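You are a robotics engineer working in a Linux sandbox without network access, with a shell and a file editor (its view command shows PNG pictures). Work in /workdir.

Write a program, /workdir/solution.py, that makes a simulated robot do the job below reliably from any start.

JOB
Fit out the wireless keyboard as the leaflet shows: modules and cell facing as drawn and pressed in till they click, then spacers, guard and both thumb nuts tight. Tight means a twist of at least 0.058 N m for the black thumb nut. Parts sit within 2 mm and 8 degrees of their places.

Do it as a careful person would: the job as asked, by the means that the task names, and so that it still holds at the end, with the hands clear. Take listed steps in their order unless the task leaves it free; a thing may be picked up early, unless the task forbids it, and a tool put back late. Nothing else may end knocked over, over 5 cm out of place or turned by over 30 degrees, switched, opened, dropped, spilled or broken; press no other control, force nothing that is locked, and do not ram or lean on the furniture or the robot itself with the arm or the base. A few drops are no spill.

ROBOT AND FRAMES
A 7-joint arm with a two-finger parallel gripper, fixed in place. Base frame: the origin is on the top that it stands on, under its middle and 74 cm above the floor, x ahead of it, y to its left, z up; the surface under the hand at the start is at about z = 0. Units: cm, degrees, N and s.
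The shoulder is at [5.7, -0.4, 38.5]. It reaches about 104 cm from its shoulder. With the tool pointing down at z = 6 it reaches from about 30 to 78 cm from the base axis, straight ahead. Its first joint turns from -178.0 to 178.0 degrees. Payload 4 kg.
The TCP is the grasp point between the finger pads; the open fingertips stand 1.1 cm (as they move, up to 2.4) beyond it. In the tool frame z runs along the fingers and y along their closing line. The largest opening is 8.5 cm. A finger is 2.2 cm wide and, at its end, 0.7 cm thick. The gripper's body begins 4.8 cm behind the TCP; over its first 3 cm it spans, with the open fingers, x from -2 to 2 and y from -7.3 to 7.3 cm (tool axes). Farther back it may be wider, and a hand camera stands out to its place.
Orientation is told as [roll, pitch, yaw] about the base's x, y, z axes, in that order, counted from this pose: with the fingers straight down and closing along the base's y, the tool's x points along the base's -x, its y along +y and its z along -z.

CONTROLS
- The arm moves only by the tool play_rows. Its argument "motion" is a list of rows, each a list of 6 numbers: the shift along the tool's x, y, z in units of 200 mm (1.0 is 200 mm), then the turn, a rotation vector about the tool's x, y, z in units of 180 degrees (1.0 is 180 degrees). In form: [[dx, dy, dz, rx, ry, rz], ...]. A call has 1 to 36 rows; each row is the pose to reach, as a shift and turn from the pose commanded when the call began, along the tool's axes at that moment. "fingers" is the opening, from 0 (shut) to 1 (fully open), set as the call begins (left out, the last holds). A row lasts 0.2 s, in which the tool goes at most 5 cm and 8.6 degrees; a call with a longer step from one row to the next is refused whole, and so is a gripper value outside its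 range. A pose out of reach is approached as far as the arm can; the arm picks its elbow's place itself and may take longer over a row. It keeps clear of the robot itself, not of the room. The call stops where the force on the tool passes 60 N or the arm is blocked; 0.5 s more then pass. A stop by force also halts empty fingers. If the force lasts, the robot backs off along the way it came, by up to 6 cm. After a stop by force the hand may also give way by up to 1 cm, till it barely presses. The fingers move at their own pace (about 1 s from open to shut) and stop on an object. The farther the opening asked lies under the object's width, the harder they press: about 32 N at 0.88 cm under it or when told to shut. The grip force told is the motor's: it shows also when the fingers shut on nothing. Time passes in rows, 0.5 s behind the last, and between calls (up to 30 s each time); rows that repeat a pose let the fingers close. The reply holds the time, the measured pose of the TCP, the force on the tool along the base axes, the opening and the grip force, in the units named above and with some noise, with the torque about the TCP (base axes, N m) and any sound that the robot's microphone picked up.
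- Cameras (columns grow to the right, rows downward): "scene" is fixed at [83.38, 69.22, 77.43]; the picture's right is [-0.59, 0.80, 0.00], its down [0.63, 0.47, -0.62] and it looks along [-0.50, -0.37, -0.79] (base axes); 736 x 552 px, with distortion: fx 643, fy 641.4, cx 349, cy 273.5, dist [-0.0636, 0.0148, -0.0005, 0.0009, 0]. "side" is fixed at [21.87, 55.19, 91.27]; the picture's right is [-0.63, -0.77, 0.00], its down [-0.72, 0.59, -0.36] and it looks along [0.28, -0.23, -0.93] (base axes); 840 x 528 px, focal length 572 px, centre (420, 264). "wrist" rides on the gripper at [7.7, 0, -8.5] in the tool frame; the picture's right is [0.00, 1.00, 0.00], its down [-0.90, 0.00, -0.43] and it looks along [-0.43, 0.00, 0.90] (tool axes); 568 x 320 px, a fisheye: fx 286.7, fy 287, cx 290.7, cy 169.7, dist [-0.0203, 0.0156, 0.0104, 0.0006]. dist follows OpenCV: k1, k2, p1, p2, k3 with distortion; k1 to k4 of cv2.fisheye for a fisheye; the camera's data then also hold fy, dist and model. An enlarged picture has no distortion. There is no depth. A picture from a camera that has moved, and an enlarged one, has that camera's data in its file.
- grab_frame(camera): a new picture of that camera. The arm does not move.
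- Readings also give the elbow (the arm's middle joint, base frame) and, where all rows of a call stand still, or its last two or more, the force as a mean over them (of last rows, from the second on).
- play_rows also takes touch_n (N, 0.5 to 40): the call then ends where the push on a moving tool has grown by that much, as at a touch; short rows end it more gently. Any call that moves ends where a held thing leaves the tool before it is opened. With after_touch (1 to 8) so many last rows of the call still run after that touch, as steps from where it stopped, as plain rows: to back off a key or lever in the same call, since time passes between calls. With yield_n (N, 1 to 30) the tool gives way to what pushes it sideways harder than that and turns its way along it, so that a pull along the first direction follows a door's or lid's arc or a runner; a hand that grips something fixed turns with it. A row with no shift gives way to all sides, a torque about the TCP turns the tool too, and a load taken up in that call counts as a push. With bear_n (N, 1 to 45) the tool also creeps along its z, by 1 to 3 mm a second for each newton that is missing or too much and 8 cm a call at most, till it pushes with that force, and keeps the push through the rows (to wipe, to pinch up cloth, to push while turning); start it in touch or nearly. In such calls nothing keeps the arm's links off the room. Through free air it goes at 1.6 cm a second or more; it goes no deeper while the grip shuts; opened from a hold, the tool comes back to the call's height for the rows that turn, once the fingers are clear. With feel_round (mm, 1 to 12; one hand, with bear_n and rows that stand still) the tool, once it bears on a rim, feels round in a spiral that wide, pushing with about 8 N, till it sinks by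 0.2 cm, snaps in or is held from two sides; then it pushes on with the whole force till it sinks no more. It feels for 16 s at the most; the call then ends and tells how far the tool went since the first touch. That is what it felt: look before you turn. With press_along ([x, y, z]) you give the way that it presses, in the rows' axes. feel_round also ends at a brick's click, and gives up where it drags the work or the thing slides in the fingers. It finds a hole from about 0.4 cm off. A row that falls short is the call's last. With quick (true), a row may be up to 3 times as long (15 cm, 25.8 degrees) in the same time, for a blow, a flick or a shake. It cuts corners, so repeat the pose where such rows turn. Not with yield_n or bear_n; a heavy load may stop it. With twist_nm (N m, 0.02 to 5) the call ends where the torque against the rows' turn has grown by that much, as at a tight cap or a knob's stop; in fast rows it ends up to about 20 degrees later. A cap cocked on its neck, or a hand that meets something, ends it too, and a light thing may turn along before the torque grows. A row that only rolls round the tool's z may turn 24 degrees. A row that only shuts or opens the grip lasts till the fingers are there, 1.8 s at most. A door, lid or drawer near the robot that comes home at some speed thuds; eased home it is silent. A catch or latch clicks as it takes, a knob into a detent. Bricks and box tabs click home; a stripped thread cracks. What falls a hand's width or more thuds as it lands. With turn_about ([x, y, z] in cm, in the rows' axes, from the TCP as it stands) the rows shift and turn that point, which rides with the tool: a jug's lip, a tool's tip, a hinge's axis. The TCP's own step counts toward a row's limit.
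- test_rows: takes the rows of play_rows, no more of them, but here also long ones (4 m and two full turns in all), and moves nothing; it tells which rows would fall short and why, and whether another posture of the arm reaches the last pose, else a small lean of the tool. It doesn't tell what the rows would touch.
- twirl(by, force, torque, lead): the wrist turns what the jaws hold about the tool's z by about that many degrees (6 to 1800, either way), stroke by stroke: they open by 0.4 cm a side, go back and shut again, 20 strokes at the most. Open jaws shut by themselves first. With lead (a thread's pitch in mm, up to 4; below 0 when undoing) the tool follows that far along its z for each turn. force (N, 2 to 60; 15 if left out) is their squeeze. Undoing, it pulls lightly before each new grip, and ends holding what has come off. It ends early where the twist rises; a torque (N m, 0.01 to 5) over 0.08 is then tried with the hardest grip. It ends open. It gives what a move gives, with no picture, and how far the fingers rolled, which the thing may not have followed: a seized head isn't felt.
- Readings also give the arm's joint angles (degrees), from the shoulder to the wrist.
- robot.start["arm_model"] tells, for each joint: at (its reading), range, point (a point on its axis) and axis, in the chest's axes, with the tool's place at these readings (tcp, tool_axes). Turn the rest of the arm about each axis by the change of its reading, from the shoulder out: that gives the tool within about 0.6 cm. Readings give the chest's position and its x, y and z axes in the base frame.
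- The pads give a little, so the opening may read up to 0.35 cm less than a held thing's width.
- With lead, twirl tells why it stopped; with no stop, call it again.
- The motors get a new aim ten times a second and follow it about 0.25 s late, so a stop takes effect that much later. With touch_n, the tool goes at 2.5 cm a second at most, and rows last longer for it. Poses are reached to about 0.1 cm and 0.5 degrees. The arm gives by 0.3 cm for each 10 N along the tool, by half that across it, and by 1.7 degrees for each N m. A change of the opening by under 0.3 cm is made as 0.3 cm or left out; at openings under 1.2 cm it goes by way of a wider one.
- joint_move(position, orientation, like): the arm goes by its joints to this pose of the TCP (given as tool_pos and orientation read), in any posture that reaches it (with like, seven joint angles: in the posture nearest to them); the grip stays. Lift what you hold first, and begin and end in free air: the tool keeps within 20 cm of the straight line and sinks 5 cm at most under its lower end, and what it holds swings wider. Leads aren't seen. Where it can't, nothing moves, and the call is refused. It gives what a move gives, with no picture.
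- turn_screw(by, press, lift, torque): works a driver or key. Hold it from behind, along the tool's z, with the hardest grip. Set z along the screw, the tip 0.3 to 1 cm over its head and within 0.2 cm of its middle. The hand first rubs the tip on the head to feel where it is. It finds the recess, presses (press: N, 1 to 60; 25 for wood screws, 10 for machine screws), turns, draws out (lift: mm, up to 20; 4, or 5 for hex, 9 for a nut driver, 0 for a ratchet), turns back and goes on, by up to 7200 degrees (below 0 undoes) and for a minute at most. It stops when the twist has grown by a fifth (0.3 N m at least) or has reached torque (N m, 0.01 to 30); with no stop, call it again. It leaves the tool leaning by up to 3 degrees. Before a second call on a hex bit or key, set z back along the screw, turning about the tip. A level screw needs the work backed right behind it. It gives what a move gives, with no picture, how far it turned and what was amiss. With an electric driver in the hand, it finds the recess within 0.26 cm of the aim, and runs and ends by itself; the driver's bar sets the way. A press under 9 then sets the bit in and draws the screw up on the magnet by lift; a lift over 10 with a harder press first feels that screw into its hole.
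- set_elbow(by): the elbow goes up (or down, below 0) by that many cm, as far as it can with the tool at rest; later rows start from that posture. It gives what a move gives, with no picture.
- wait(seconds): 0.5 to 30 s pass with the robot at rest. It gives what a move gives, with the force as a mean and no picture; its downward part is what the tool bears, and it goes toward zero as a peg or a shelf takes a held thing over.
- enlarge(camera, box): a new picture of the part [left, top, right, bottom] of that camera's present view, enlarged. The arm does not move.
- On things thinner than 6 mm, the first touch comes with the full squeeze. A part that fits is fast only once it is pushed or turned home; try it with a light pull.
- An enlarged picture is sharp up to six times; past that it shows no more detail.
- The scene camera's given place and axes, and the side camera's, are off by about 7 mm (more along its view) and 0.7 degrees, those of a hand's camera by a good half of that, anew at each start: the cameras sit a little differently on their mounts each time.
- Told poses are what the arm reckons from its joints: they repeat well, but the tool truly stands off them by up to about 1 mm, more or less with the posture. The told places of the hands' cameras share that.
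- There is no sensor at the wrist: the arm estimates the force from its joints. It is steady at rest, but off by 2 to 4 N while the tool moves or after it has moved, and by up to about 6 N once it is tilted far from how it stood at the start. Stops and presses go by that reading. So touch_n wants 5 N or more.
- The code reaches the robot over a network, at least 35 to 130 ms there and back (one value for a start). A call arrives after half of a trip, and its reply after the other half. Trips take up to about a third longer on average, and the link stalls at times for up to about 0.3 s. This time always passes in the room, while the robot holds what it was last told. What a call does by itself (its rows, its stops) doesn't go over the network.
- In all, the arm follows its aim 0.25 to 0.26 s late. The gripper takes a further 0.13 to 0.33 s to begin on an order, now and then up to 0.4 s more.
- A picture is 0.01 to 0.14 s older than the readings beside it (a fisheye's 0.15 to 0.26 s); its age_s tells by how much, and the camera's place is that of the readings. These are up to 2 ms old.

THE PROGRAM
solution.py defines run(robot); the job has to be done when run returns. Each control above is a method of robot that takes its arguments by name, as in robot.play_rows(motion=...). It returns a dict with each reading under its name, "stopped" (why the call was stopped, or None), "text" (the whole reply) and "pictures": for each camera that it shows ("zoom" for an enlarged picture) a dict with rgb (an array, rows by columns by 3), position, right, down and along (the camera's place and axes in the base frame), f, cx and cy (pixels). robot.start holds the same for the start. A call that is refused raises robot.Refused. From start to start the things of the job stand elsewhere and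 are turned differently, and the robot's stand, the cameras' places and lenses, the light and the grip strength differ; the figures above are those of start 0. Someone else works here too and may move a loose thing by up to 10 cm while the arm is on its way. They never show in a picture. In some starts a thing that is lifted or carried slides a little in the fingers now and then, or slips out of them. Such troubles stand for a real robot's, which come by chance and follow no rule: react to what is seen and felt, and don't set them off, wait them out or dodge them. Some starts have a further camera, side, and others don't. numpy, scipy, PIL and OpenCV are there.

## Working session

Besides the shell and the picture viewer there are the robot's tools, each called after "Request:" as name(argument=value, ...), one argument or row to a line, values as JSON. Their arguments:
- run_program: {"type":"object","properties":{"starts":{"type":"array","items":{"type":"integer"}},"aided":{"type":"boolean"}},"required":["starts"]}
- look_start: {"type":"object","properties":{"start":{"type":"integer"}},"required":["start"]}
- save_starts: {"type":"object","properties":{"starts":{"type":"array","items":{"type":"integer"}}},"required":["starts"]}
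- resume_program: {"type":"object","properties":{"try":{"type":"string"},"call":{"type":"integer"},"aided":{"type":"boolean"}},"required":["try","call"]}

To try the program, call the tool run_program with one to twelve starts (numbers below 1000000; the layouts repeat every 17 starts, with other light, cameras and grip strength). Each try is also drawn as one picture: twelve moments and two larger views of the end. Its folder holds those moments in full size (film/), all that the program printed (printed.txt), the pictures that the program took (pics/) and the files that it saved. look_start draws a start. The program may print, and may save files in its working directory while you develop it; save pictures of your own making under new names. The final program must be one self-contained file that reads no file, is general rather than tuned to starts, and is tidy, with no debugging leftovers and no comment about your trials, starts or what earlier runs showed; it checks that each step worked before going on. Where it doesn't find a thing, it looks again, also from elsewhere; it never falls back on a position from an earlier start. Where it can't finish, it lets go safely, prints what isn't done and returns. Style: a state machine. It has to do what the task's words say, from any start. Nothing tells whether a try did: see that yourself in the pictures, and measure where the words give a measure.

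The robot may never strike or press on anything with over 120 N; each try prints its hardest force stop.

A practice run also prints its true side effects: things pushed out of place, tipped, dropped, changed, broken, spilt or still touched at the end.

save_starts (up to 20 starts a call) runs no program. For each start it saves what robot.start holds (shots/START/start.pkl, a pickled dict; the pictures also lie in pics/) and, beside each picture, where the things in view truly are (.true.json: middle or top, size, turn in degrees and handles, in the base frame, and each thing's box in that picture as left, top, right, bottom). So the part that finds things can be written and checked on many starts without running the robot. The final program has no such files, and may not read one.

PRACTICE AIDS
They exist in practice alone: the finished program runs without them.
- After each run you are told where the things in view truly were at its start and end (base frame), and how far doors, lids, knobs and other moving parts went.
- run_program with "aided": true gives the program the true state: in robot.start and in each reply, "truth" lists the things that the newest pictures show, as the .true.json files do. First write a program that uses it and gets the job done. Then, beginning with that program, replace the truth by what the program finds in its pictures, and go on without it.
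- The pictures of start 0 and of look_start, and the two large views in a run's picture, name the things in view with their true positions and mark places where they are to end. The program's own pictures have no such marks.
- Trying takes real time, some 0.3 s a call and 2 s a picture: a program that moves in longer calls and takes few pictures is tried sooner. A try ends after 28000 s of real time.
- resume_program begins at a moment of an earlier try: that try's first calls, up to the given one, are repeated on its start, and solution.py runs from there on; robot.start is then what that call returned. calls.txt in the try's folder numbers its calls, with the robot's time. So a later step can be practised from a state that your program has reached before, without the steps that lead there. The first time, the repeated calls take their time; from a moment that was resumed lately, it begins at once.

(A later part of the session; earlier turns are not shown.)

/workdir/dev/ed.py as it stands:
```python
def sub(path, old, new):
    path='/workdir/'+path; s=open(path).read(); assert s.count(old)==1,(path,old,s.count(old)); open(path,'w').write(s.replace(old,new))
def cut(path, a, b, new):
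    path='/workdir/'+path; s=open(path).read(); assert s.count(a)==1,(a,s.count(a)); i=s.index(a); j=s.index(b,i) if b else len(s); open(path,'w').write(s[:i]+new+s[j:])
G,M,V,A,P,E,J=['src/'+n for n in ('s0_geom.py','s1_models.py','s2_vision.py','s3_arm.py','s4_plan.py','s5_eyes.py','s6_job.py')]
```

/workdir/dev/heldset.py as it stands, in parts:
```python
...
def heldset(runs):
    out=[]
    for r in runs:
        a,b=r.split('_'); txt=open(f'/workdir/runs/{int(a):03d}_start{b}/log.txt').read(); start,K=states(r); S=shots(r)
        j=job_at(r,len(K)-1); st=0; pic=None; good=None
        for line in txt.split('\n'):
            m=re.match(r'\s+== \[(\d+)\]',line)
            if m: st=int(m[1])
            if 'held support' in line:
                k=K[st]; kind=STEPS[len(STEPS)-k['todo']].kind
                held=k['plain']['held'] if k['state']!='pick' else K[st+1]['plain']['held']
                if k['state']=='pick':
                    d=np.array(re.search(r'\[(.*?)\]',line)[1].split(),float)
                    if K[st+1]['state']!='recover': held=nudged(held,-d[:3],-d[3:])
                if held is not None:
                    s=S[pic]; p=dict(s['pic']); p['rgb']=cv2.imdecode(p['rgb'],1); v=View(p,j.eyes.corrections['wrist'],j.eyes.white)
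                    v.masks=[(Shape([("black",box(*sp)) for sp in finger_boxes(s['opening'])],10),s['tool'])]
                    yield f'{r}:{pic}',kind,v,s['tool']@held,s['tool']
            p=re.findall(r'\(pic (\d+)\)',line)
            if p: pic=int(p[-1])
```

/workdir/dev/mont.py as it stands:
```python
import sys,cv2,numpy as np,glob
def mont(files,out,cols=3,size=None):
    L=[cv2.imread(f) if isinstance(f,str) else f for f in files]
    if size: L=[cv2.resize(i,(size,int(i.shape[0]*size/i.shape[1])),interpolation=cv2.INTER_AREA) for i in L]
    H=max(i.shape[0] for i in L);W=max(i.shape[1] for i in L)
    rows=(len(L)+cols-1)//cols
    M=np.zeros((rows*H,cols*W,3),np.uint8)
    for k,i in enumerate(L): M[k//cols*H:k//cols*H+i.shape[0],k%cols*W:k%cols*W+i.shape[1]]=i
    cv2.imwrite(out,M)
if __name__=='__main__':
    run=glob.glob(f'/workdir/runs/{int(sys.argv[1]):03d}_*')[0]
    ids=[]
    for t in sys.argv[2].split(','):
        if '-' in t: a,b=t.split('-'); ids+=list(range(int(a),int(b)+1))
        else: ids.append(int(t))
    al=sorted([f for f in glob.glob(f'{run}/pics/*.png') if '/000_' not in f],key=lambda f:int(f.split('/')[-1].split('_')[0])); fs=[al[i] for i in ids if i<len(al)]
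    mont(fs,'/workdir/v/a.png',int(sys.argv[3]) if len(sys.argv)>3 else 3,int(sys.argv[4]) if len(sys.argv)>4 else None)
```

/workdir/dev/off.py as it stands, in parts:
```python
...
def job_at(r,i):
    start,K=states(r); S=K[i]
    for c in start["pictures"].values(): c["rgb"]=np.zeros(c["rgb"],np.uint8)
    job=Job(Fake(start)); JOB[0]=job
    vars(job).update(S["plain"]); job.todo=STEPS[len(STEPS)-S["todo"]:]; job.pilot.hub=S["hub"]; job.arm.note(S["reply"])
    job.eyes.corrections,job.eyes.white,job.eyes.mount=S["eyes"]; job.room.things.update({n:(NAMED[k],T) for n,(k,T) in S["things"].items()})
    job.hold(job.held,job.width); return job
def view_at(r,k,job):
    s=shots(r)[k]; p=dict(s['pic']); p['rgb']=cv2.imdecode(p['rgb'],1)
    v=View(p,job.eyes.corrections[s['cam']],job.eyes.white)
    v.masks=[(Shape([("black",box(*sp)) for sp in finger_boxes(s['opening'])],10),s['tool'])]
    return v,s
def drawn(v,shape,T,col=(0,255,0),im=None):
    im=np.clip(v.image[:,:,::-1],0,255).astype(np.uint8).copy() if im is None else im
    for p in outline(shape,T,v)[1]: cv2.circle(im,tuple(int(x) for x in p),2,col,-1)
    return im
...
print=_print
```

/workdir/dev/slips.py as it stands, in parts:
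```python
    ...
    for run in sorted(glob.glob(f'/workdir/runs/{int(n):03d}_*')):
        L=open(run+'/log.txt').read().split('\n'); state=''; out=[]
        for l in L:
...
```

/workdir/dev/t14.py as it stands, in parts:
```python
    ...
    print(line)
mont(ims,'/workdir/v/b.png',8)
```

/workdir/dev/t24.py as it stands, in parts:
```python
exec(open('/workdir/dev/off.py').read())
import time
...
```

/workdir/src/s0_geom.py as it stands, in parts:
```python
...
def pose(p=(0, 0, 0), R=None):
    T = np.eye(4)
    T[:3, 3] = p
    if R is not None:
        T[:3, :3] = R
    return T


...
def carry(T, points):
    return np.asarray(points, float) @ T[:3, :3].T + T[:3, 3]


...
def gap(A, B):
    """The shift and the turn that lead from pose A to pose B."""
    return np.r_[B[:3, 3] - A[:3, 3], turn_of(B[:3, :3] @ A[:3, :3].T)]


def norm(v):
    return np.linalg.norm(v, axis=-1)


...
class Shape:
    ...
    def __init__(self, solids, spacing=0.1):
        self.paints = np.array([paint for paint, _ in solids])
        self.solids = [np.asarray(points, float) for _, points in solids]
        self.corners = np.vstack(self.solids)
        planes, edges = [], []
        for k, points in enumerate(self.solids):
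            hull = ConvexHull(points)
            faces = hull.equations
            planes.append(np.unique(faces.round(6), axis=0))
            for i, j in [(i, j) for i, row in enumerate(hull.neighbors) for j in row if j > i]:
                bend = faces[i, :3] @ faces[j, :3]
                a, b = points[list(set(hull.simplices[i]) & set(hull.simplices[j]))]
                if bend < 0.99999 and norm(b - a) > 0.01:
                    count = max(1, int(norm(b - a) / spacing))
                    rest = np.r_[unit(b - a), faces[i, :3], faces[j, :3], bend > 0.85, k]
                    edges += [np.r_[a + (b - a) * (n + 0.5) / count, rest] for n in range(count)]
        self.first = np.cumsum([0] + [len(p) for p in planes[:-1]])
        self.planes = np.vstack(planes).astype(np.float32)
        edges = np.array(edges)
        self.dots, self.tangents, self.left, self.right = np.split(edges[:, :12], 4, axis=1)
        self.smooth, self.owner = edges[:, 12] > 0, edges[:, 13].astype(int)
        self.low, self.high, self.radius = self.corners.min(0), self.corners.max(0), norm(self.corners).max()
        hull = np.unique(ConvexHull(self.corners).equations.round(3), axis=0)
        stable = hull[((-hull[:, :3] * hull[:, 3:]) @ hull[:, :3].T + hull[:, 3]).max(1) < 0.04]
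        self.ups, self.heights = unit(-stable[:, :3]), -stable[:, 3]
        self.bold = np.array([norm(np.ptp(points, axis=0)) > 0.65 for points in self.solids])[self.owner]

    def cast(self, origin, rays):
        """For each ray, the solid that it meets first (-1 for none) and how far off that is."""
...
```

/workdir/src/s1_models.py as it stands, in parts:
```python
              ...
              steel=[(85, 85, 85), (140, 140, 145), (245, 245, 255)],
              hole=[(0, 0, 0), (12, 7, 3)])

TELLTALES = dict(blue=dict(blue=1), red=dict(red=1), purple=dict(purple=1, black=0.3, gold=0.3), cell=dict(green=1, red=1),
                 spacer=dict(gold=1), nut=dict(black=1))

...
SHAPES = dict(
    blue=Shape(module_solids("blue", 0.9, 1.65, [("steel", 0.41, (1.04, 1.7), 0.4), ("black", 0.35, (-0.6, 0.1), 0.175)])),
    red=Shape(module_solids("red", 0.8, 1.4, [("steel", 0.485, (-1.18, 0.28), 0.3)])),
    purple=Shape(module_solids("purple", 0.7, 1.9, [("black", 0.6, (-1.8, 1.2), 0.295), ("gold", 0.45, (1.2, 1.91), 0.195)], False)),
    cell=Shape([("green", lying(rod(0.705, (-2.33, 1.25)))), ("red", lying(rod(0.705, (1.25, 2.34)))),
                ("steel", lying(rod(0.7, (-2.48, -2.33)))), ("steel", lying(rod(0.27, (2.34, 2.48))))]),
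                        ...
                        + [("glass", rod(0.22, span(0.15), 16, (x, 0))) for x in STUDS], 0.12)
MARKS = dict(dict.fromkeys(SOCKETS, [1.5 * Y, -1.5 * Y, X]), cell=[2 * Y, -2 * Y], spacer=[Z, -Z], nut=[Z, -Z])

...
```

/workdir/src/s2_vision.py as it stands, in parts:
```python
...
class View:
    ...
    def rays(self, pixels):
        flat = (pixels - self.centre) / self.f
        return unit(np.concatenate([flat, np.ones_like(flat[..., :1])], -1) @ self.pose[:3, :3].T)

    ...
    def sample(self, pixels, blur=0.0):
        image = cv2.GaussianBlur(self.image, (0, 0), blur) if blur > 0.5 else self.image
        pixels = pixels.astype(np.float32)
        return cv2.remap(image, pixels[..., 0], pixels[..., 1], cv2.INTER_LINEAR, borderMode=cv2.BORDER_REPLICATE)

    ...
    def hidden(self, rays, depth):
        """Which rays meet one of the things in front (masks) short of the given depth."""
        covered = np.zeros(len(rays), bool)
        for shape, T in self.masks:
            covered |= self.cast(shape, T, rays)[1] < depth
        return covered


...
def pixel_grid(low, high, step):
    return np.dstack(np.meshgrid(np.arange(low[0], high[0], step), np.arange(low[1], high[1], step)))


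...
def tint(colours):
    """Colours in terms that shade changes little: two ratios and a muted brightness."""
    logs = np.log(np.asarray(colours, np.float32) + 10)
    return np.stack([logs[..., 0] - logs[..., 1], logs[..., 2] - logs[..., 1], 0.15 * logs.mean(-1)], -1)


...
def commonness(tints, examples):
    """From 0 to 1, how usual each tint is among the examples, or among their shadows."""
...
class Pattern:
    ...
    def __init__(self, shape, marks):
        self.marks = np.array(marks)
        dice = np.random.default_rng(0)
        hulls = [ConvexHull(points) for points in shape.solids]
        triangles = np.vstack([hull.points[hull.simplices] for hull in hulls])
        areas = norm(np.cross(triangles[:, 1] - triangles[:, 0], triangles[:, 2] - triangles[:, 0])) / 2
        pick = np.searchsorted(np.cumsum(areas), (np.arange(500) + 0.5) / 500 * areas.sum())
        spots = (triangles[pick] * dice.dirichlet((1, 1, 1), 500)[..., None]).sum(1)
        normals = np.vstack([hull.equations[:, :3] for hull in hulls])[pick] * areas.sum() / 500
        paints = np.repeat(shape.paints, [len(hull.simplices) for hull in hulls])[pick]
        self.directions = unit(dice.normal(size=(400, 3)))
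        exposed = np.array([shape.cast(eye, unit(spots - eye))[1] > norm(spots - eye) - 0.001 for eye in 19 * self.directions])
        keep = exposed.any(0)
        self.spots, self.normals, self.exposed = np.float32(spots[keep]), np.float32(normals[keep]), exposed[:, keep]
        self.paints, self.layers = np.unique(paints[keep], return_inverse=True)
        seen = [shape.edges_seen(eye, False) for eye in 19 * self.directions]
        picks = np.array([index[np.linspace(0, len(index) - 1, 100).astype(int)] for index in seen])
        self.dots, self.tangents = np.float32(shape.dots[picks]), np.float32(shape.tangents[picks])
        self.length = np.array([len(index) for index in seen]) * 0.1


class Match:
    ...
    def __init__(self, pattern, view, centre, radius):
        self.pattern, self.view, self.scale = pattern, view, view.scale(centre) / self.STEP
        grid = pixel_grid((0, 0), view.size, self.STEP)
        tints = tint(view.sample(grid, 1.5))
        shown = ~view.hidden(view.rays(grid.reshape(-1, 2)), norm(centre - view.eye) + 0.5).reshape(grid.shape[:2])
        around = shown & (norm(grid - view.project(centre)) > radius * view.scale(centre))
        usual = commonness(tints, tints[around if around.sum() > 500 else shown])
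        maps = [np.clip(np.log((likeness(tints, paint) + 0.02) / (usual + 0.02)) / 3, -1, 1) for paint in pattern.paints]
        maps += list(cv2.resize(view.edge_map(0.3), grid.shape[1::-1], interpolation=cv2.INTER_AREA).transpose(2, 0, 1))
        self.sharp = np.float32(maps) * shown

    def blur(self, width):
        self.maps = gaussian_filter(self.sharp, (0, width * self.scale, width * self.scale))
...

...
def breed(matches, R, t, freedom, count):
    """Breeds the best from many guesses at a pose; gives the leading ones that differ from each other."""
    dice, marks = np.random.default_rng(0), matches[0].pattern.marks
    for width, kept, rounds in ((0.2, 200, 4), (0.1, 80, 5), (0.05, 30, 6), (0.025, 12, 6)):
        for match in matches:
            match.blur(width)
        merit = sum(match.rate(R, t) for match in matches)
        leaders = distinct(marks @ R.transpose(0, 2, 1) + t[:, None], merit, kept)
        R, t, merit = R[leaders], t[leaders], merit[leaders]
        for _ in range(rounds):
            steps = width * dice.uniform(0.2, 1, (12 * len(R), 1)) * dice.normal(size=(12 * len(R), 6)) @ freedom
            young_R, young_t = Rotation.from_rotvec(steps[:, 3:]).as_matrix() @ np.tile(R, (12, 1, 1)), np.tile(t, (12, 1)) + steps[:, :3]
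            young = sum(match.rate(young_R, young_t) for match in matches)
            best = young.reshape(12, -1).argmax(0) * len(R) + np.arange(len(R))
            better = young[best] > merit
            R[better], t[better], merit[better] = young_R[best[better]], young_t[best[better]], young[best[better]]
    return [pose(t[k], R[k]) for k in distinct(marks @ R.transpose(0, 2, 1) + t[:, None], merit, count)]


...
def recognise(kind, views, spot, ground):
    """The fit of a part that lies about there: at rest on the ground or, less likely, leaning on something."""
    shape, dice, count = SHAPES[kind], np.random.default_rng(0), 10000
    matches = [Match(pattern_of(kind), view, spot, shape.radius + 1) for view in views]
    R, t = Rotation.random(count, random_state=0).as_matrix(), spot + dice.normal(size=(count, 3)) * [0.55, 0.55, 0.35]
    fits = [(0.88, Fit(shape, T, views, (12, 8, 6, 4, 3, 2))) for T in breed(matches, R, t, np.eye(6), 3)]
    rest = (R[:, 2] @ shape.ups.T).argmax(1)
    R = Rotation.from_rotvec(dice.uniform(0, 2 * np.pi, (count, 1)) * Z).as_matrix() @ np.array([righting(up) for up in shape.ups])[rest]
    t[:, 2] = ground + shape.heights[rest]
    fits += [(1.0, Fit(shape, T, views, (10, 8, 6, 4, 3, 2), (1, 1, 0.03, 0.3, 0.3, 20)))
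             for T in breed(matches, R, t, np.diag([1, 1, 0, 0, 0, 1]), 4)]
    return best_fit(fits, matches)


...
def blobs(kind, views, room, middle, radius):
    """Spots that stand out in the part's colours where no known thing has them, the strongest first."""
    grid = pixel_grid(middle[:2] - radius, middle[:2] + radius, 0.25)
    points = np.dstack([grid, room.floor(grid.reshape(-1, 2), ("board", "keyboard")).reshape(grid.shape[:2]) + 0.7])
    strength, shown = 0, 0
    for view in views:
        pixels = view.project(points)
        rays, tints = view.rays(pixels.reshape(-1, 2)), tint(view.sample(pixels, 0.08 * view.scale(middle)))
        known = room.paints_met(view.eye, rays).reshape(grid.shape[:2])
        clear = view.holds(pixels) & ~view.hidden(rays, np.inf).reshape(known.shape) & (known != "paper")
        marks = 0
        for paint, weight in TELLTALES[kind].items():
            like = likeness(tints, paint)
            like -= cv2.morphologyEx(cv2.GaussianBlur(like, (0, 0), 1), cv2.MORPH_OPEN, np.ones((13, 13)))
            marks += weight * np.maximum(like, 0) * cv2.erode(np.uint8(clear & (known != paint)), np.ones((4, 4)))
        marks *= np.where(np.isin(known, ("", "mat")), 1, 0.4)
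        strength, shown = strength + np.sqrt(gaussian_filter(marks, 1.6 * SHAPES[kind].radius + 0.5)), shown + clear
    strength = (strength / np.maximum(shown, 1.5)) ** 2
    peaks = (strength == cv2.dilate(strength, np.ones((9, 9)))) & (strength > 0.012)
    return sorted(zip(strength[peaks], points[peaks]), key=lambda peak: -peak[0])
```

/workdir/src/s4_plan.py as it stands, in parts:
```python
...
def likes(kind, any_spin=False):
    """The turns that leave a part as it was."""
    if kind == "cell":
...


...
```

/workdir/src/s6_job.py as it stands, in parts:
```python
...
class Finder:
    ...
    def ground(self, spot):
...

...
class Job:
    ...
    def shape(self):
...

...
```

```bash
cd /workdir; cat dev/st.py; sed -n 1,12p runs/041_start102/log.txt | cut -c1-200; grep -h "grasp width" runs/03[67]_*/log.txt runs/041_*/log.txt | awk '{w=$9; c=$11; d=c-w; b=int(d/0.25)*0.25; n[b]++} END{for(k in n) print k, n[k]}' | sort -n
cat > dev/t30.py <<'EOF'
exec(open('/workdir/dev/off.py').read())
import re
ins,outs,ims=[],[],[]
for run in sorted(glob.glob('/workdir/runs/03[67]_*')+glob.glob('/workdir/runs/041_*')):
    r=run.split('/')[-1]; r=str(int(r[:3]))+'_'+r.split('start')[1]
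    L=open(run+'/log.txt').read().split('\n')
    k=[i for i,l in enumerate(L) if 'survey' in l][0]; pics=[int(x) for x in re.findall(r'pic (\d+)',L[k])][:2]
    job=job_at(r,3); shape,T=job.room.things['guard']
    for p in pics:
        v,s=view_at(r,p,job)
        grid=pixel_grid((0,0),v.size,6); rays=v.rays(grid.reshape(-1,2))
        solid,depth=v.cast(shape,T,rays); hid=v.hidden(rays,np.inf)
        t=tint(v.sample(grid,1.5)).reshape(-1,3)
        inside=cv2.erode(np.uint8((solid>=0).reshape(grid.shape[:2])),np.ones((3,3))).ravel()>0
        ins.append(t[inside&~hid]); outs.append(t[(solid<0)&~hid])
        print(r,p,np.percentile(ins[-1],[5,50,95],axis=0).T.ravel().round(2))
        ims.append(np.clip(v.image,0,255).astype(np.uint8))
from mont import mont
mont(ims[::2],'/workdir/v/a.png',7,260)
def hist(t):
    H=np.histogram2d(t[:,0],t[:,1],bins=200,range=[[-1,0.5],[-0.8,0.7]])[0]; return np.log1p(H)/np.log1p(H.max())
im=np.dstack([hist(np.vstack(outs))*0,hist(np.vstack(outs)),hist(np.vstack(ins))])*255
im=cv2.resize(im.astype(np.uint8),(800,800),interpolation=0)
for x in np.arange(-0.8,0.6,0.2): cv2.putText(im,f'{x:.1f}',(int((x+0.8)/1.5*800),15),0,0.5,(255,255,255)); cv2.putText(im,f'{x:.1f}',(0,int((x+1)/1.5*800)),0,0.5,(255,255,255))
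cv2.imwrite('/workdir/v/b.png',im)
EOF
python dev/t30.py
```

```text
import pickle,glob,numpy as np
def states(r):
    a,b=r.split('_'); start,K=pickle.load(open(f'/workdir/runs/{int(a):03d}_start{b}/states.pkl','rb')); return pickle.loads(start),[pickle.loads(k) for k in K]
def shots(r):
    a,b=r.split('_'); return pickle.load(open(f'/workdir/runs/{int(a):03d}_start{b}/shots.pkl','rb'))
   == [0] call 0 find_kit blue module t=0 (pic 0)
   == [1] call 3 calibrate blue module t=8 (pic 1) (pic 2) (pic 3) (pic 4) (pic 5) (pic 6) (pic 7) (pic 8) (pic 9)
   kit [45.03 33.17  0.02] 179.88
   == [2] call 30 survey blue module t=60 (pic 10) (pic 11)
   guard support 0.90 [ 0.01 -8.43  1.86 -0.19 -0.04 -0.04] (pic 12) (pic 13) (pic 14) (pic 15)
   examine left spacer: credit 1.30 support 0.84 tilt 180 yaw 75 [31.84 38.6   2.02] 1 (pic 16) (pic 17)
   examine right spacer: credit 1.87 support 0.91 tilt 0 yaw -73 [31.94 31.4   2.02] 1 (pic 18) (pic 19)
   examine left thumb nut: credit 1.38 support 0.75 tilt 0 yaw 180 [32.25 35.09  1.91] 1 (pic 20) (pic 21)
   examine right thumb nut: credit 1.73 support 0.77 tilt 0 yaw -143 [21.44 44.32  1.9 ] 1 (pic 22) (pic 23) (pic 24) (pic 25)
   examine blue module: credit 3.97 support 0.82 tilt 0 yaw 28 [65.94 43.32  1.9 ] 1 (pic 26) (pic 27)
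   examine red module: credit 2.74 support 0.84 tilt 0 yaw -95 [61.12 24.42  1.92] 1 (pic 28) (pic 29)
   examine purple module: credit 4.06 support 0.93 tilt 180 yaw -86 [66.61 18.64  0.3 ] 2 (pic 30) (pic 31)
0 233
0.25 27
0.5 14
0.75 1
1 5
1.25 5
1.5 7
1.75 5
2 4
3 2
36_10 10 [-0.18 -0.17 -0.04 -0.06  0.03  0.03  0.73  0.74  0.75]
36_10 11 [-0.18 -0.17 -0.04 -0.05  0.03  0.04  0.72  0.73  0.74]
36_2 10 [-0.18 -0.17 -0.03 -0.05  0.04  0.04  0.72  0.73  0.74]
36_2 11 [-0.18 -0.17 -0.04 -0.05  0.04  0.05  0.71  0.71  0.72]
36_4 10 [-0.19 -0.17 -0.04 -0.05  0.03  0.04  0.71  0.72  0.73]
36_4 11 [-0.19 -0.17 -0.04 -0.05  0.03  0.04  0.71  0.71  0.72]
36_6 10 [-0.2  -0.17 -0.04 -0.05  0.03  0.05  0.73  0.73  0.74]
36_6 11 [-0.2  -0.18 -0.04 -0.05  0.04  0.05  0.74  0.74  0.76]
36_7 10 [-0.18 -0.18 -0.05 -0.04  0.02  0.04  0.73  0.74  0.75]
36_7 11 [-0.18 -0.17 -0.04 -0.04  0.04  0.04  0.73  0.74  0.74]
36_9 10 [-0.19 -0.17 -0.03 -0.05  0.03  0.05  0.69  0.7   0.72]
36_9 11 [-0.18 -0.17 -0.03 -0.06  0.03  0.04  0.69  0.7   0.71]
37_11 10 [-0.18 -0.17 -0.04 -0.05  0.04  0.05  0.71  0.72  0.73]
37_11 11 [-0.18 -0.17 -0.04 -0.04  0.05  0.05  0.72  0.73  0.74]
37_12 10 [-0.2  -0.18 -0.04 -0.05  0.04  0.05  0.72  0.73  0.74]
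37_12 11 [-0.19 -0.18 -0.05 -0.04  0.04  0.05  0.71  0.72  0.73]
37_13 10 [-0.18 -0.16 -0.03 -0.06  0.03  0.04  0.7   0.71  0.72]
37_13 11 [-0.18 -0.17 -0.03 -0.06  0.03  0.04  0.72  0.73  0.74]
37_14 10 [-0.19 -0.18 -0.04 -0.05  0.04  0.05  0.72  0.73  0.74]
37_14 11 [-0.19 -0.17 -0.03 -0.06  0.02  0.05  0.72  0.73  0.74]
37_15 10 [-0.18 -0.17 -0.03 -0.05  0.03  0.04  0.71  0.72  0.74]
37_15 11 [-0.18 -0.16 -0.03 -0.05  0.03  0.05  0.71  0.72  0.73]
37_16 10 [-0.18 -0.17 -0.04 -0.04  0.04  0.05  0.74  0.75  0.76]
37_16 11 [-0.18 -0.17 -0.05 -0.03  0.05  0.05  0.75  0.75  0.76]
37_8 10 [-0.19 -0.17 -0.03 -0.05  0.03  0.04  0.71  0.71  0.73]
37_8 11 [-0.18 -0.17 -0.04 -0.04  0.04  0.05  0.71  0.72  0.73]
41_102 10 [-0.19 -0.18 -0.04 -0.04  0.04  0.05  0.73  0.74  0.76]
41_102 11 [-0.19 -0.16 -0.03 -0.06  0.03  0.04  0.71  0.72  0.73]
41_103 10 [-0.19 -0.17 -0.05 -0.04  0.04  0.05  0.72  0.73  0.74]
41_103 11 [-0.18 -0.17 -0.03 -0.06  0.03  0.04  0.72  0.72  0.74]
41_104 10 [-0.18 -0.17 -0.04 -0.05  0.04  0.04  0.72  0.73  0.75]
41_104 11 [-0.19 -0.17 -0.04 -0.05  0.04  0.05  0.72  0.73  0.74]
41_105 10 [-0.19 -0.17 -0.04 -0.05  0.04  0.05  0.69  0.7   0.72]
41_105 11 [-0.19 -0.16 -0.03 -0.06  0.03  0.05  0.7   0.71  0.72]
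41_106 10 [-0.19 -0.17 -0.03 -0.05  0.03  0.05  0.73  0.74  0.75]
41_106 11 [-0.19 -0.16 -0.04 -0.04  0.04  0.05  0.73  0.74  0.75]
41_107 10 [-0.18 -0.17 -0.03 -0.06  0.04  0.04  0.72  0.73  0.75]
41_107 11 [-0.18 -0.17 -0.02 -0.06  0.04  0.05  0.72  0.73  0.74]
41_108 10 [-0.18 -0.17 -0.03 -0.05  0.03  0.05  0.7   0.71  0.72]
41_108 11 [-0.18 -0.16 -0.03 -0.04  0.04  0.05  0.7   0.7   0.71]
41_109 10 [-0.18 -0.17 -0.04 -0.05  0.04  0.05  0.72  0.72  0.74]
41_109 11 [-0.18 -0.16 -0.04 -0.03  0.05  0.05  0.73  0.74  0.74]
41_110 10 [-0.18 -0.17 -0.04 -0.05  0.03  0.05  0.72  0.73  0.74]
41_110 11 [-0.18 -0.17 -0.04 -0.05  0.04  0.05  0.72  0.73  0.73]
41_111 10 [-0.19 -0.17 -0.05 -0.04  0.03  0.04  0.73  0.74  0.75]
41_111 11 [-0.19 -0.17 -0.03 -0.06  0.03  0.04  0.73  0.74  0.75]
41_112 10 [-0.18 -0.16 -0.04 -0.05  0.03  0.04  0.74  0.74  0.76]
41_112 11 [-0.18 -0.17 -0.04 -0.05  0.03  0.04  0.74  0.75  0.76]
41_113 10 [-0.18 -0.16 -0.03 -0.05  0.03  0.04  0.7   0.7   0.72]
41_113 11 [-0.18 -0.17 -0.04 -0.05  0.04  0.04  0.71  0.72  0.73]
```

View /workdir/v/a.png

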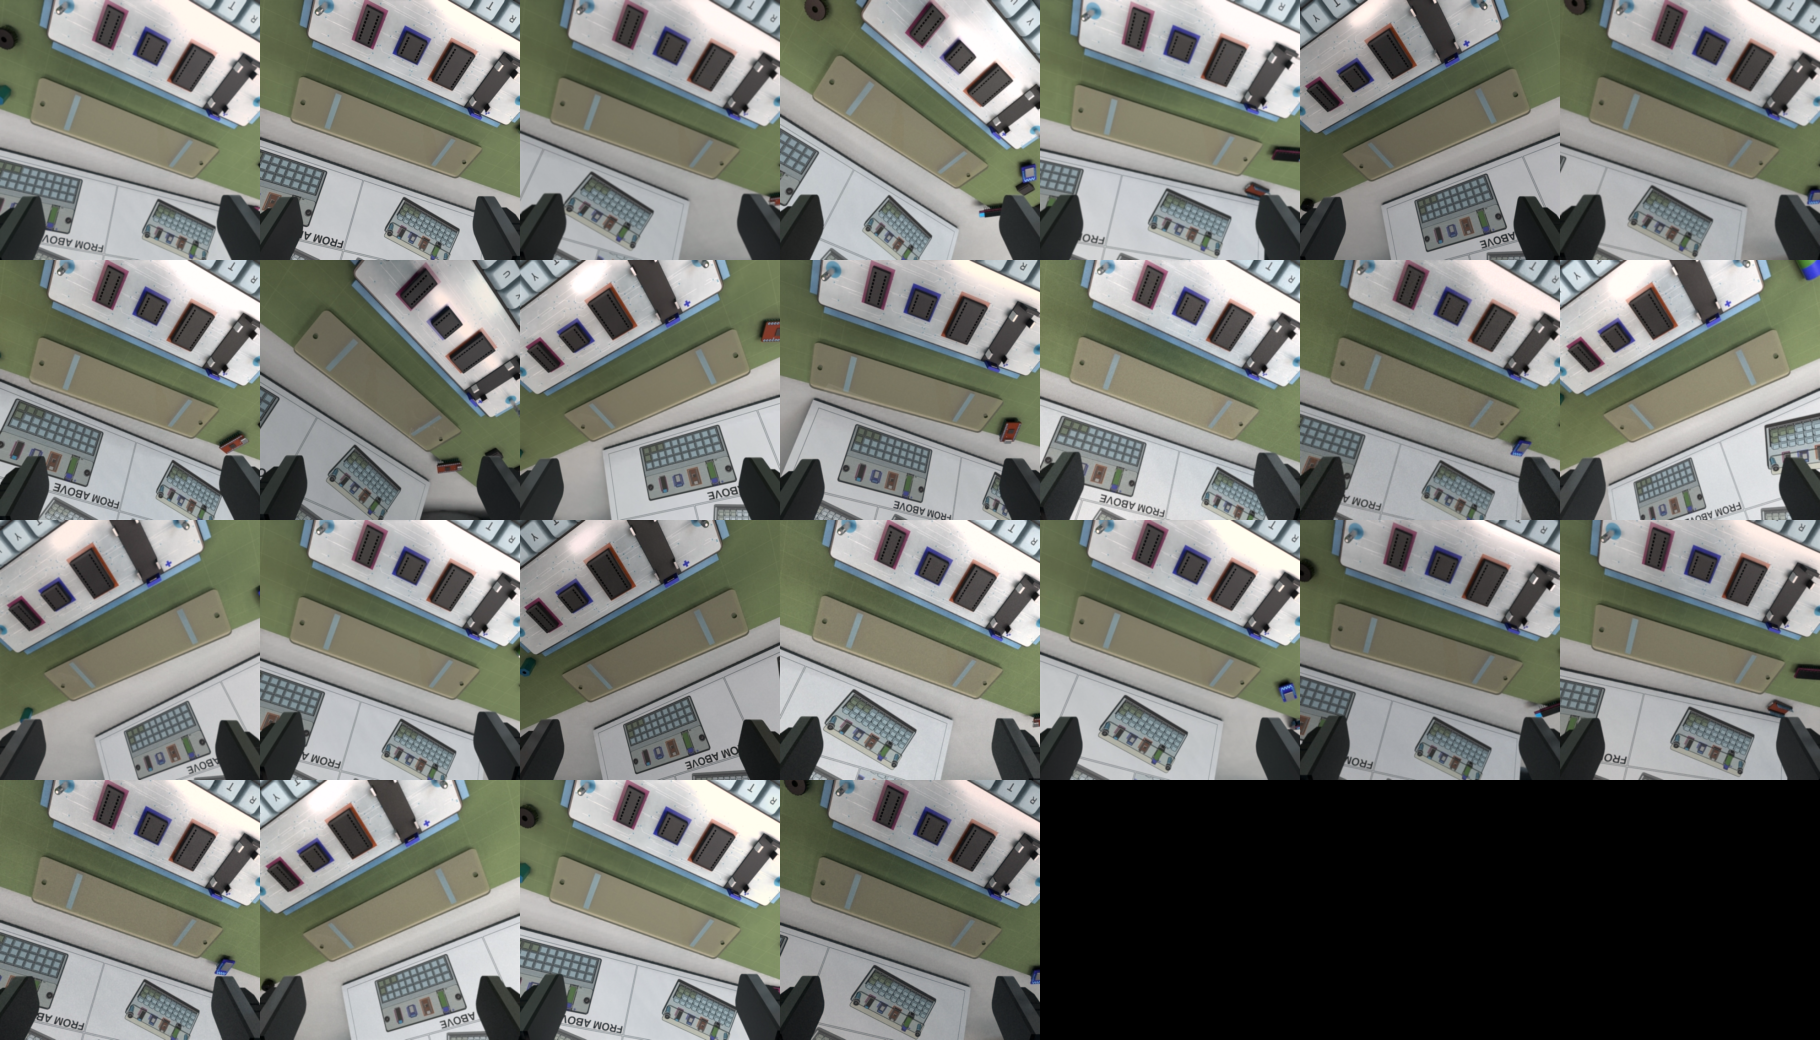

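View /workdir/v/b.png

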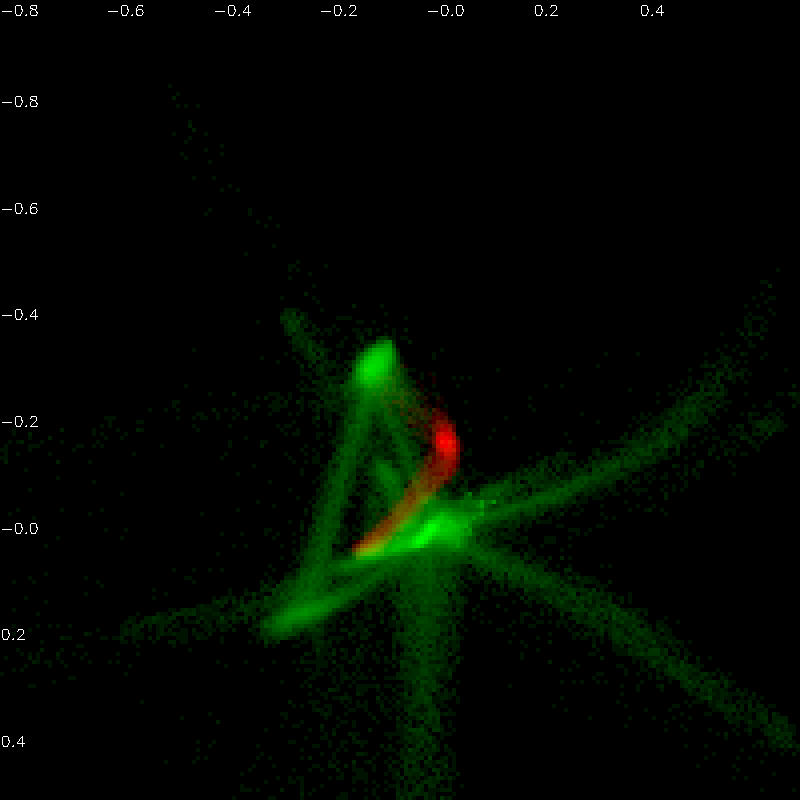

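```bash
cd /workdir; cp -r src /tmp/src_041; cat > /tmp/e1.py <<'EOF'
exec(open('/workdir/dev/ed.py').read())
sub(M,'''              hole=[(0, 0, 0), (12, 7, 3)])''','''              glass=[(50, 62, 65), (160, 190, 197)],
              hole=[(0, 0, 0), (12, 7, 3)])''')
sub(M,"spacer=dict(gold=1), nut=dict(black=1))","spacer=dict(gold=1), nut=dict(black=1), guard=dict(glass=1))")
sub(M,"spacer=[Z, -Z], nut=[Z, -Z])","spacer=[Z, -Z], nut=[Z, -Z], guard=[X, Y])")
sub(G,"        hull = np.unique(ConvexHull(self.corners)","        self.bulk = max(1.0, self.radius / 2.6)\n        hull = np.unique(ConvexHull(self.corners)")
sub(V,"        self.marks = np.array(marks)\n","        self.marks, self.bulk = np.array(marks), shape.bulk\n")
sub(V,"    dice, marks = np.random.default_rng(0), matches[0].pattern.marks\n","    dice, marks, bulk = np.random.default_rng(0), matches[0].pattern.marks, matches[0].pattern.bulk\n")
sub(V,"match.blur(width)","match.blur(width * bulk)")
sub(V,"np.tile(t, (12, 1)) + steps[:, :3]","np.tile(t, (12, 1)) + bulk * steps[:, :3]")
sub(V,"spot + dice.normal(size=(count, 3)) * [0.55, 0.55, 0.35]","spot + dice.normal(size=(count, 3)) * [0.55, 0.55, 0.35] * shape.bulk")
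sub(V,"cv2.MORPH_OPEN, np.ones((13, 13)))","cv2.MORPH_OPEN, np.ones((int(13 * SHAPES[kind].bulk),) * 2))")
EOF
python /tmp/e1.py
cat > dev/t31.py <<'EOF'
exec(open('/workdir/dev/off.py').read())
import re,time
print({k:(round(s.radius,2),s.bulk) for k,s in SHAPES.items()})
job=job_at('41_102',65); job.room.things.pop('guard',None); ims=[]
print(job.last_seen[:3,3])
for pics,spot in (((89,90),job.last_seen[:3,3]),((91,92),job.last_seen[:3,3]),((93,94),None),((95,96),None),((99,100),None),((107,108),None),((125,126),None)):
    views=[view_at('41_102',p,job)[0] for p in pics]
    spot=np.r_[job.last_seen[:2,3],2.9]
    B=blobs('guard',views,job.room,spot,13); print(pics,[(round(s,2),p.round(1)) for s,p in B[:4]])
    for seed in (spot,B[0][1]):
        t=time.time(); fit=recognise('guard',views,seed,job.finder.ground(seed))
        print('   ',round(fit.credit,1),round(fit.support,2),fit.pose[:3,3],fit.pose[:3,0],fit.pose[:3,2],round(time.time()-t,1))
    ims+=[drawn(v,SHAPES['guard'],fit.pose) for v in views]
from mont import mont
mont([cv2.cvtColor(i,4)[:,:,::-1].copy() for i in ims[:8]],'/workdir/v/a.png',4,450)
EOF
python dev/t31.py
```

```text
{'blue': (np.float64(1.88), 1.0), 'red': (np.float64(1.61), 1.0), 'purple': (np.float64(2.03), 1.0), 'cell': (np.float64(2.58), 1.0), 'spacer': (np.float64(1.17), 1.0), 'nut': (np.float64(0.98), 1.0), 'guard': (np.float64(10.44), np.float64(4.015613665301852))}
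[45.07 33.78  8.78]
(89, 90) [(np.float64(0.46), array([41.1, 27.8,  1.7])), (np.float64(0.44), array([50.1, 20.8,  0.7])), (np.float64(0.42), array([52.6, 23.5,  1.7])), (np.float64(0.39), array([40.6, 25. ,  1.7]))]
    0.1 0.25 [45.7  28.55  2.3 ] [-0.92  0.35  0.2 ] [ 0.31  0.93 -0.2 ] 2.7
    -0.3 0.45 [35.15 27.71 -3.29] [0.49 0.66 0.58] [ 0.77 -0.01 -0.63] 2.3
(91, 92) [(np.float64(0.41), array([47.3, 27.5,  1.7])), (np.float64(0.27), array([35.8, 33.8,  5.6])), (np.float64(0.21), array([32.1, 44. ,  1.7])), (np.float64(0.18), array([35.6, 42.3,  4.6]))]
    24.4 0.77 [45.19 28.57  2.73] [ 0.99 -0.14  0.04] [ 0.09  0.39 -0.92] 2.3
    32.8 0.77 [45.19 28.57  2.73] [-0.99  0.14 -0.04] [ 0.09  0.39 -0.92] 2.3
(93, 94) [(np.float64(0.12), array([37.3, 46.5,  0.7])), (np.float64(0.1), array([57.8, 46.5,  0.7])), (np.float64(0.1), array([32.1, 36. ,  1.7])), (np.float64(0.08), array([45.1, 46.5,  0.7]))]
    2.7 0.36 [44.97 27.93  2.37] [ 0.99 -0.16  0.  ] [ 0. -0. -1.] 2.3
    -0.0 0.0 [28.92 42.79 10.43] [-0.09  0.17 -0.98] [-0.89 -0.46  0.  ] 2.2
(95, 96) [(np.float64(0.41), array([47.3, 27.5,  1.7])), (np.float64(0.15), array([34.1, 35.8,  1.7])), (np.float64(0.15), array([36.8, 36.5,  2.9])), (np.float64(0.09), array([57.8, 46.5,  0.7]))]
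    34.7 0.8 [45.15 28.64  2.59] [-0.99  0.14 -0.04] [ 0.09  0.38 -0.92] 2.3
    38.8 0.8 [45.15 28.64  2.59] [-0.99  0.14 -0.04] [ 0.09  0.38 -0.92] 2.4
(99, 100) [(np.float64(0.42), array([45.3, 32. ,  2.9])), (np.float64(0.41), array([41.1, 27. ,  1.7])), (np.float64(0.37), array([48.8, 27.3,  1.7])), (np.float64(0.12), array([55.8, 36. ,  1.7]))]
    27.0 0.7 [45.17 28.59  2.74] [ 0.99 -0.14  0.04] [ 0.09  0.35 -0.93] 2.2
    28.3 0.7 [45.17 28.59  2.74] [ 0.99 -0.14  0.04] [ 0.09  0.35 -0.93] 2.2
(107, 108) [(np.float64(0.47), array([48.3, 21.5,  0.7])), (np.float64(0.47), array([49.8, 22.3,  1.7])), (np.float64(0.44), array([39.3, 29.8,  1.7])), (np.float64(0.38), array([37.8, 27.8,  1.7]))]
    0.2 0.33 [44.83 29.95  1.38] [-0.99  0.13 -0.06] [ 0.14  0.89 -0.42] 2.2
    8.2 0.52 [44.04 26.59 -1.25] [ 0.99 -0.14  0.04] [-0.13 -0.97 -0.19] 2.2
(125, 126) [(np.float64(0.51), array([45.3, 27. ,  1.7])), (np.float64(0.43), array([53.6, 23.5,  1.7])), (np.float64(0.38), array([39.3, 29.5,  1.7])), (np.float64(0.36), array([38.1, 27. ,  1.7]))]
    3.6 0.53 [45.18 28.6   2.51] [-0.99  0.14 -0.04] [ 0.09  0.34 -0.94] 2.3
    12.4 0.5 [44.92 27.92  1.62] [-0.99  0.15 -0.03] [ 0.08  0.36 -0.93] 2.3
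```

View /workdir/v/a.png

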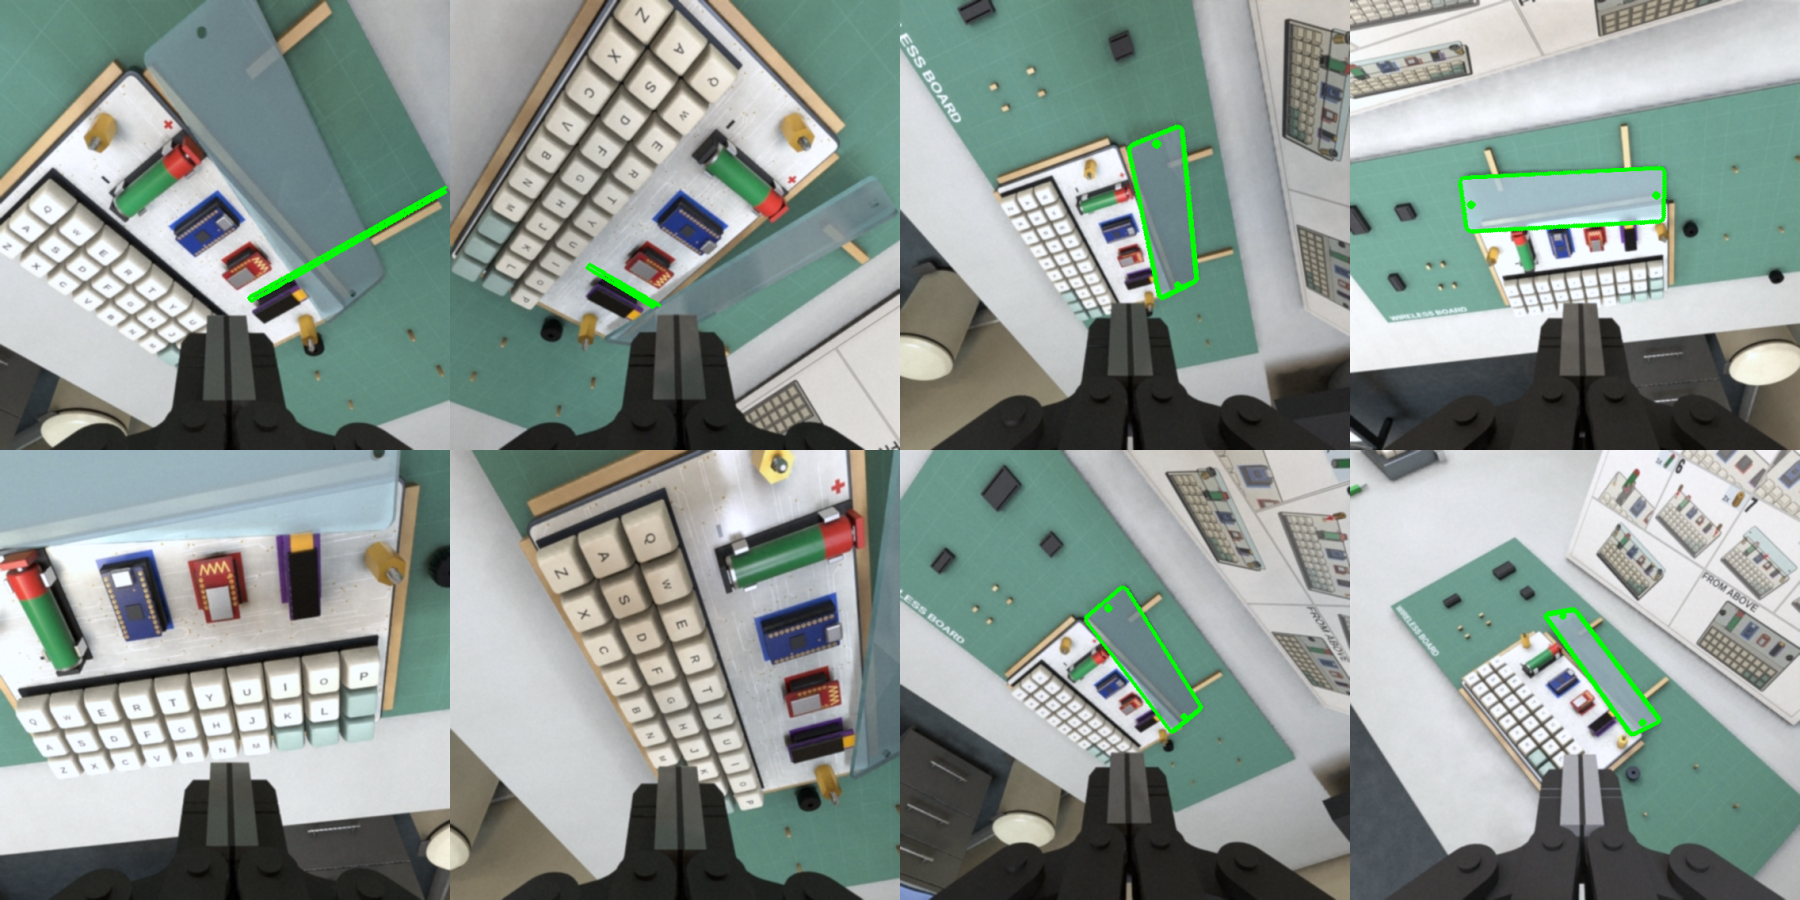

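```bash
cd /workdir; cat > /tmp/e1.py <<'EOF'
exec(open('/workdir/dev/ed.py').read())
sub(V,"usual = commonness(tints, tints[around if around.sum() > 500 else shown])",'usual = 0.25 if "glass" in pattern.paints else commonness(tints, tints[around if around.sum() > 500 else shown])')
EOF
python /tmp/e1.py; python dev/t31.py
cat > dev/t32.py <<'EOF'
exec(open('/workdir/dev/off.py').read())
import re
dice=np.random.default_rng(1)
for run in sorted(glob.glob('/workdir/runs/03[67]_*')+glob.glob('/workdir/runs/041_*')):
    r=run.split('/')[-1]; r=str(int(r[:3]))+'_'+r.split('start')[1]
    L=open(run+'/log.txt').read().split('\n')
    k=[i for i,l in enumerate(L) if 'survey' in l][0]; pics=[int(x) for x in re.findall(r'pic (\d+)',L[k])][:2]
    job=job_at(r,3); shape,T=job.room.things.pop('guard')
    views=[view_at(r,p,job)[0] for p in pics]
    out=[]
    for spot in (T[:3,3],T[:3,3]+dice.normal(size=3)*[3,3,0],carry(job.kit,[0,-8,2])):
        fit=recognise('guard',views,spot,job.finder.ground(spot))
        g=min((gap(T@pose(R=l),fit.pose) for l in likes('guard')),key=lambda g:norm(g[3:]))
        out.append(f'{fit.credit:5.1f} {fit.support:.2f} {norm(g[:3]):.2f} {norm(g[3:]):.1f}')
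    print(r,' | '.join(out))
EOF
python dev/t32.py
```

```text
{'blue': (np.float64(1.88), 1.0), 'red': (np.float64(1.61), 1.0), 'purple': (np.float64(2.03), 1.0), 'cell': (np.float64(2.58), 1.0), 'spacer': (np.float64(1.17), 1.0), 'nut': (np.float64(0.98), 1.0), 'guard': (np.float64(10.44), np.float64(4.015613665301852))}
[45.07 33.78  8.78]
(89, 90) [(np.float64(0.46), array([41.1, 27.8,  1.7])), (np.float64(0.44), array([50.1, 20.8,  0.7])), (np.float64(0.42), array([52.6, 23.5,  1.7])), (np.float64(0.39), array([40.6, 25. ,  1.7]))]
    13.4 0.61 [45.21 28.6   2.57] [ 0.99 -0.14  0.04] [ 0.09  0.34 -0.94] 2.9
    13.3 0.61 [45.21 28.6   2.57] [ 0.99 -0.14  0.04] [ 0.09  0.34 -0.94] 2.5
(91, 92) [(np.float64(0.41), array([47.3, 27.5,  1.7])), (np.float64(0.27), array([35.8, 33.8,  5.6])), (np.float64(0.21), array([32.1, 44. ,  1.7])), (np.float64(0.18), array([35.6, 42.3,  4.6]))]
    26.8 0.77 [45.19 28.57  2.73] [ 0.99 -0.14  0.04] [ 0.09  0.39 -0.92] 2.5
    26.3 0.77 [45.19 28.57  2.73] [-0.99  0.14 -0.04] [ 0.09  0.39 -0.92] 2.5
(93, 94) [(np.float64(0.12), array([37.3, 46.5,  0.7])), (np.float64(0.1), array([57.8, 46.5,  0.7])), (np.float64(0.1), array([32.1, 36. ,  1.7])), (np.float64(0.08), array([45.1, 46.5,  0.7]))]
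    3.7 0.42 [44.78 28.73  2.4 ] [ 0.99 -0.13 -0.  ] [ 0. -0.  1.] 2.4
    -0.1 0.11 [39.11 48.41 -1.31] [-0.62  0.41 -0.68] [-0.07  0.82  0.56] 2.4
(95, 96) [(np.float64(0.41), array([47.3, 27.5,  1.7])), (np.float64(0.15), array([34.1, 35.8,  1.7])), (np.float64(0.15), array([36.8, 36.5,  2.9])), (np.float64(0.09), array([57.8, 46.5,  0.7]))]
    24.2 0.8 [45.15 28.64  2.59] [-0.99  0.14 -0.04] [ 0.09  0.38 -0.92] 2.5
    24.3 0.8 [45.15 28.64  2.59] [-0.99  0.14 -0.04] [ 0.09  0.38 -0.92] 2.5
(99, 100) [(np.float64(0.42), array([45.3, 32. ,  2.9])), (np.float64(0.41), array([41.1, 27. ,  1.7])), (np.float64(0.37), array([48.8, 27.3,  1.7])), (np.float64(0.12), array([55.8, 36. ,  1.7]))]
    17.9 0.7 [45.17 28.59  2.74] [ 0.99 -0.14  0.04] [ 0.09  0.35 -0.93] 2.6
    17.9 0.7 [45.17 28.59  2.74] [ 0.99 -0.14  0.04] [ 0.09  0.35 -0.93] 2.6
(107, 108) [(np.float64(0.47), array([48.3, 21.5,  0.7])), (np.float64(0.47), array([49.8, 22.3,  1.7])), (np.float64(0.44), array([39.3, 29.8,  1.7])), (np.float64(0.38), array([37.8, 27.8,  1.7]))]
    18.1 0.68 [45.22 28.6   2.63] [-0.99  0.14 -0.04] [ 0.08  0.34 -0.94] 2.4
    17.9 0.68 [45.22 28.6   2.63] [-0.99  0.14 -0.04] [ 0.08  0.34 -0.94] 2.4
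(125, 126) [(np.float64(0.51), array([45.3, 27. ,  1.7])), (np.float64(0.43), array([53.6, 23.5,  1.7])), (np.float64(0.38), array([39.3, 29.5,  1.7])), (np.float64(0.36), array([38.1, 27. ,  1.7]))]
    7.0 0.53 [45.18 28.6   2.51] [ 0.99 -0.14  0.04] [-0.09 -0.34  0.94] 2.3
    7.1 0.53 [45.17 28.58  2.49] [-0.99  0.14 -0.04] [ 0.09  0.34 -0.94] 2.4
36_10  30.5 0.88 0.11 0.6 |  30.2 0.88 0.11 0.6 |  -0.0 0.00 21.87 90.8
36_2  30.9 0.90 0.03 0.3 |  29.5 0.86 0.15 1.0 |  -0.0 0.00 21.02 90.7
36_4  30.0 0.88 0.06 0.4 |  29.6 0.74 0.69 1.7 |  -0.0 0.00 21.24 90.8
36_6  30.9 0.80 4.10 28.2 |  31.0 0.81 3.18 27.9 |  -0.8 0.31 21.66 90.3
36_7  30.3 0.75 0.72 1.8 |  30.3 0.75 0.72 1.9 |  -0.3 0.11 20.10 91.3
36_9  29.0 0.72 0.73 1.4 |  30.0 0.85 0.75 3.0 |  -0.7 0.41 21.99 95.6
37_11  30.5 0.74 0.67 1.6 |  30.5 0.74 0.67 1.6 |  -0.0 0.00 20.70 90.1
37_12  31.8 0.92 0.02 0.2 |  31.9 0.92 0.02 0.2 |  -0.0 0.00 22.35 90.0
37_13  26.7 0.68 0.84 0.4 |  31.2 0.89 0.35 1.6 |  -0.0 0.00 22.15 95.2
37_14  31.8 0.77 0.68 1.5 |  31.8 0.77 0.68 1.5 |  -0.0 0.00 22.33 101.1
37_15  31.2 0.78 0.63 1.5 |  30.3 0.89 0.10 0.2 |  -0.0 0.00 21.01 90.9
37_16  31.6 0.76 0.70 1.7 |  31.6 0.76 0.70 1.7 |  -0.0 0.00 20.98 90.2
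37_8  30.3 0.75 0.69 1.7 |  30.2 0.75 0.69 1.7 |  -0.0 0.00 20.81 91.8
41_102  30.5 0.84 0.78 3.0 |  23.5 0.62 5.26 35.8 |  -0.6 0.21 22.38 90.9
41_103  29.2 0.83 0.38 2.0 |  24.2 0.62 0.86 0.3 |  -0.0 0.00 23.57 83.6
41_104  31.1 0.76 0.67 1.7 |  31.2 0.76 0.67 1.7 |  -0.0 0.00 20.58 90.1
41_105  32.3 0.79 0.68 1.5 |  32.3 0.79 0.68 1.5 |  -0.4 0.24 21.27 98.7
41_106  30.9 0.76 0.73 1.8 |  30.7 0.88 0.07 0.3 |  -0.0 0.00 21.41 90.0
41_107  30.3 0.75 0.67 1.8 |  30.3 0.75 0.67 1.8 |  -0.0 0.00 20.90 90.4
41_108  30.3 0.76 0.67 1.7 |  30.3 0.76 0.67 1.7 |  -0.0 0.00 21.13 90.3
41_109  32.5 0.91 0.22 1.0 |  32.3 0.80 0.68 1.7 |  -0.0 0.00 20.95 90.3
41_110  31.6 0.78 0.67 1.7 |  31.8 0.89 0.32 1.4 |  -0.0 0.00 21.77 90.1
41_111  30.4 0.86 0.27 1.5 |  30.4 0.86 0.27 1.5 |  -0.9 0.33 22.37 90.5
41_112  32.4 0.93 0.04 0.2 |  31.9 0.78 0.68 1.6 |  -0.0 0.00 21.58 90.0
41_113  31.9 0.78 0.72 1.6 |  31.4 0.91 0.07 0.3 |  -0.0 0.00 21.31 90.1sol:544: RuntimeWarning: divide by zero encountered in divide
```

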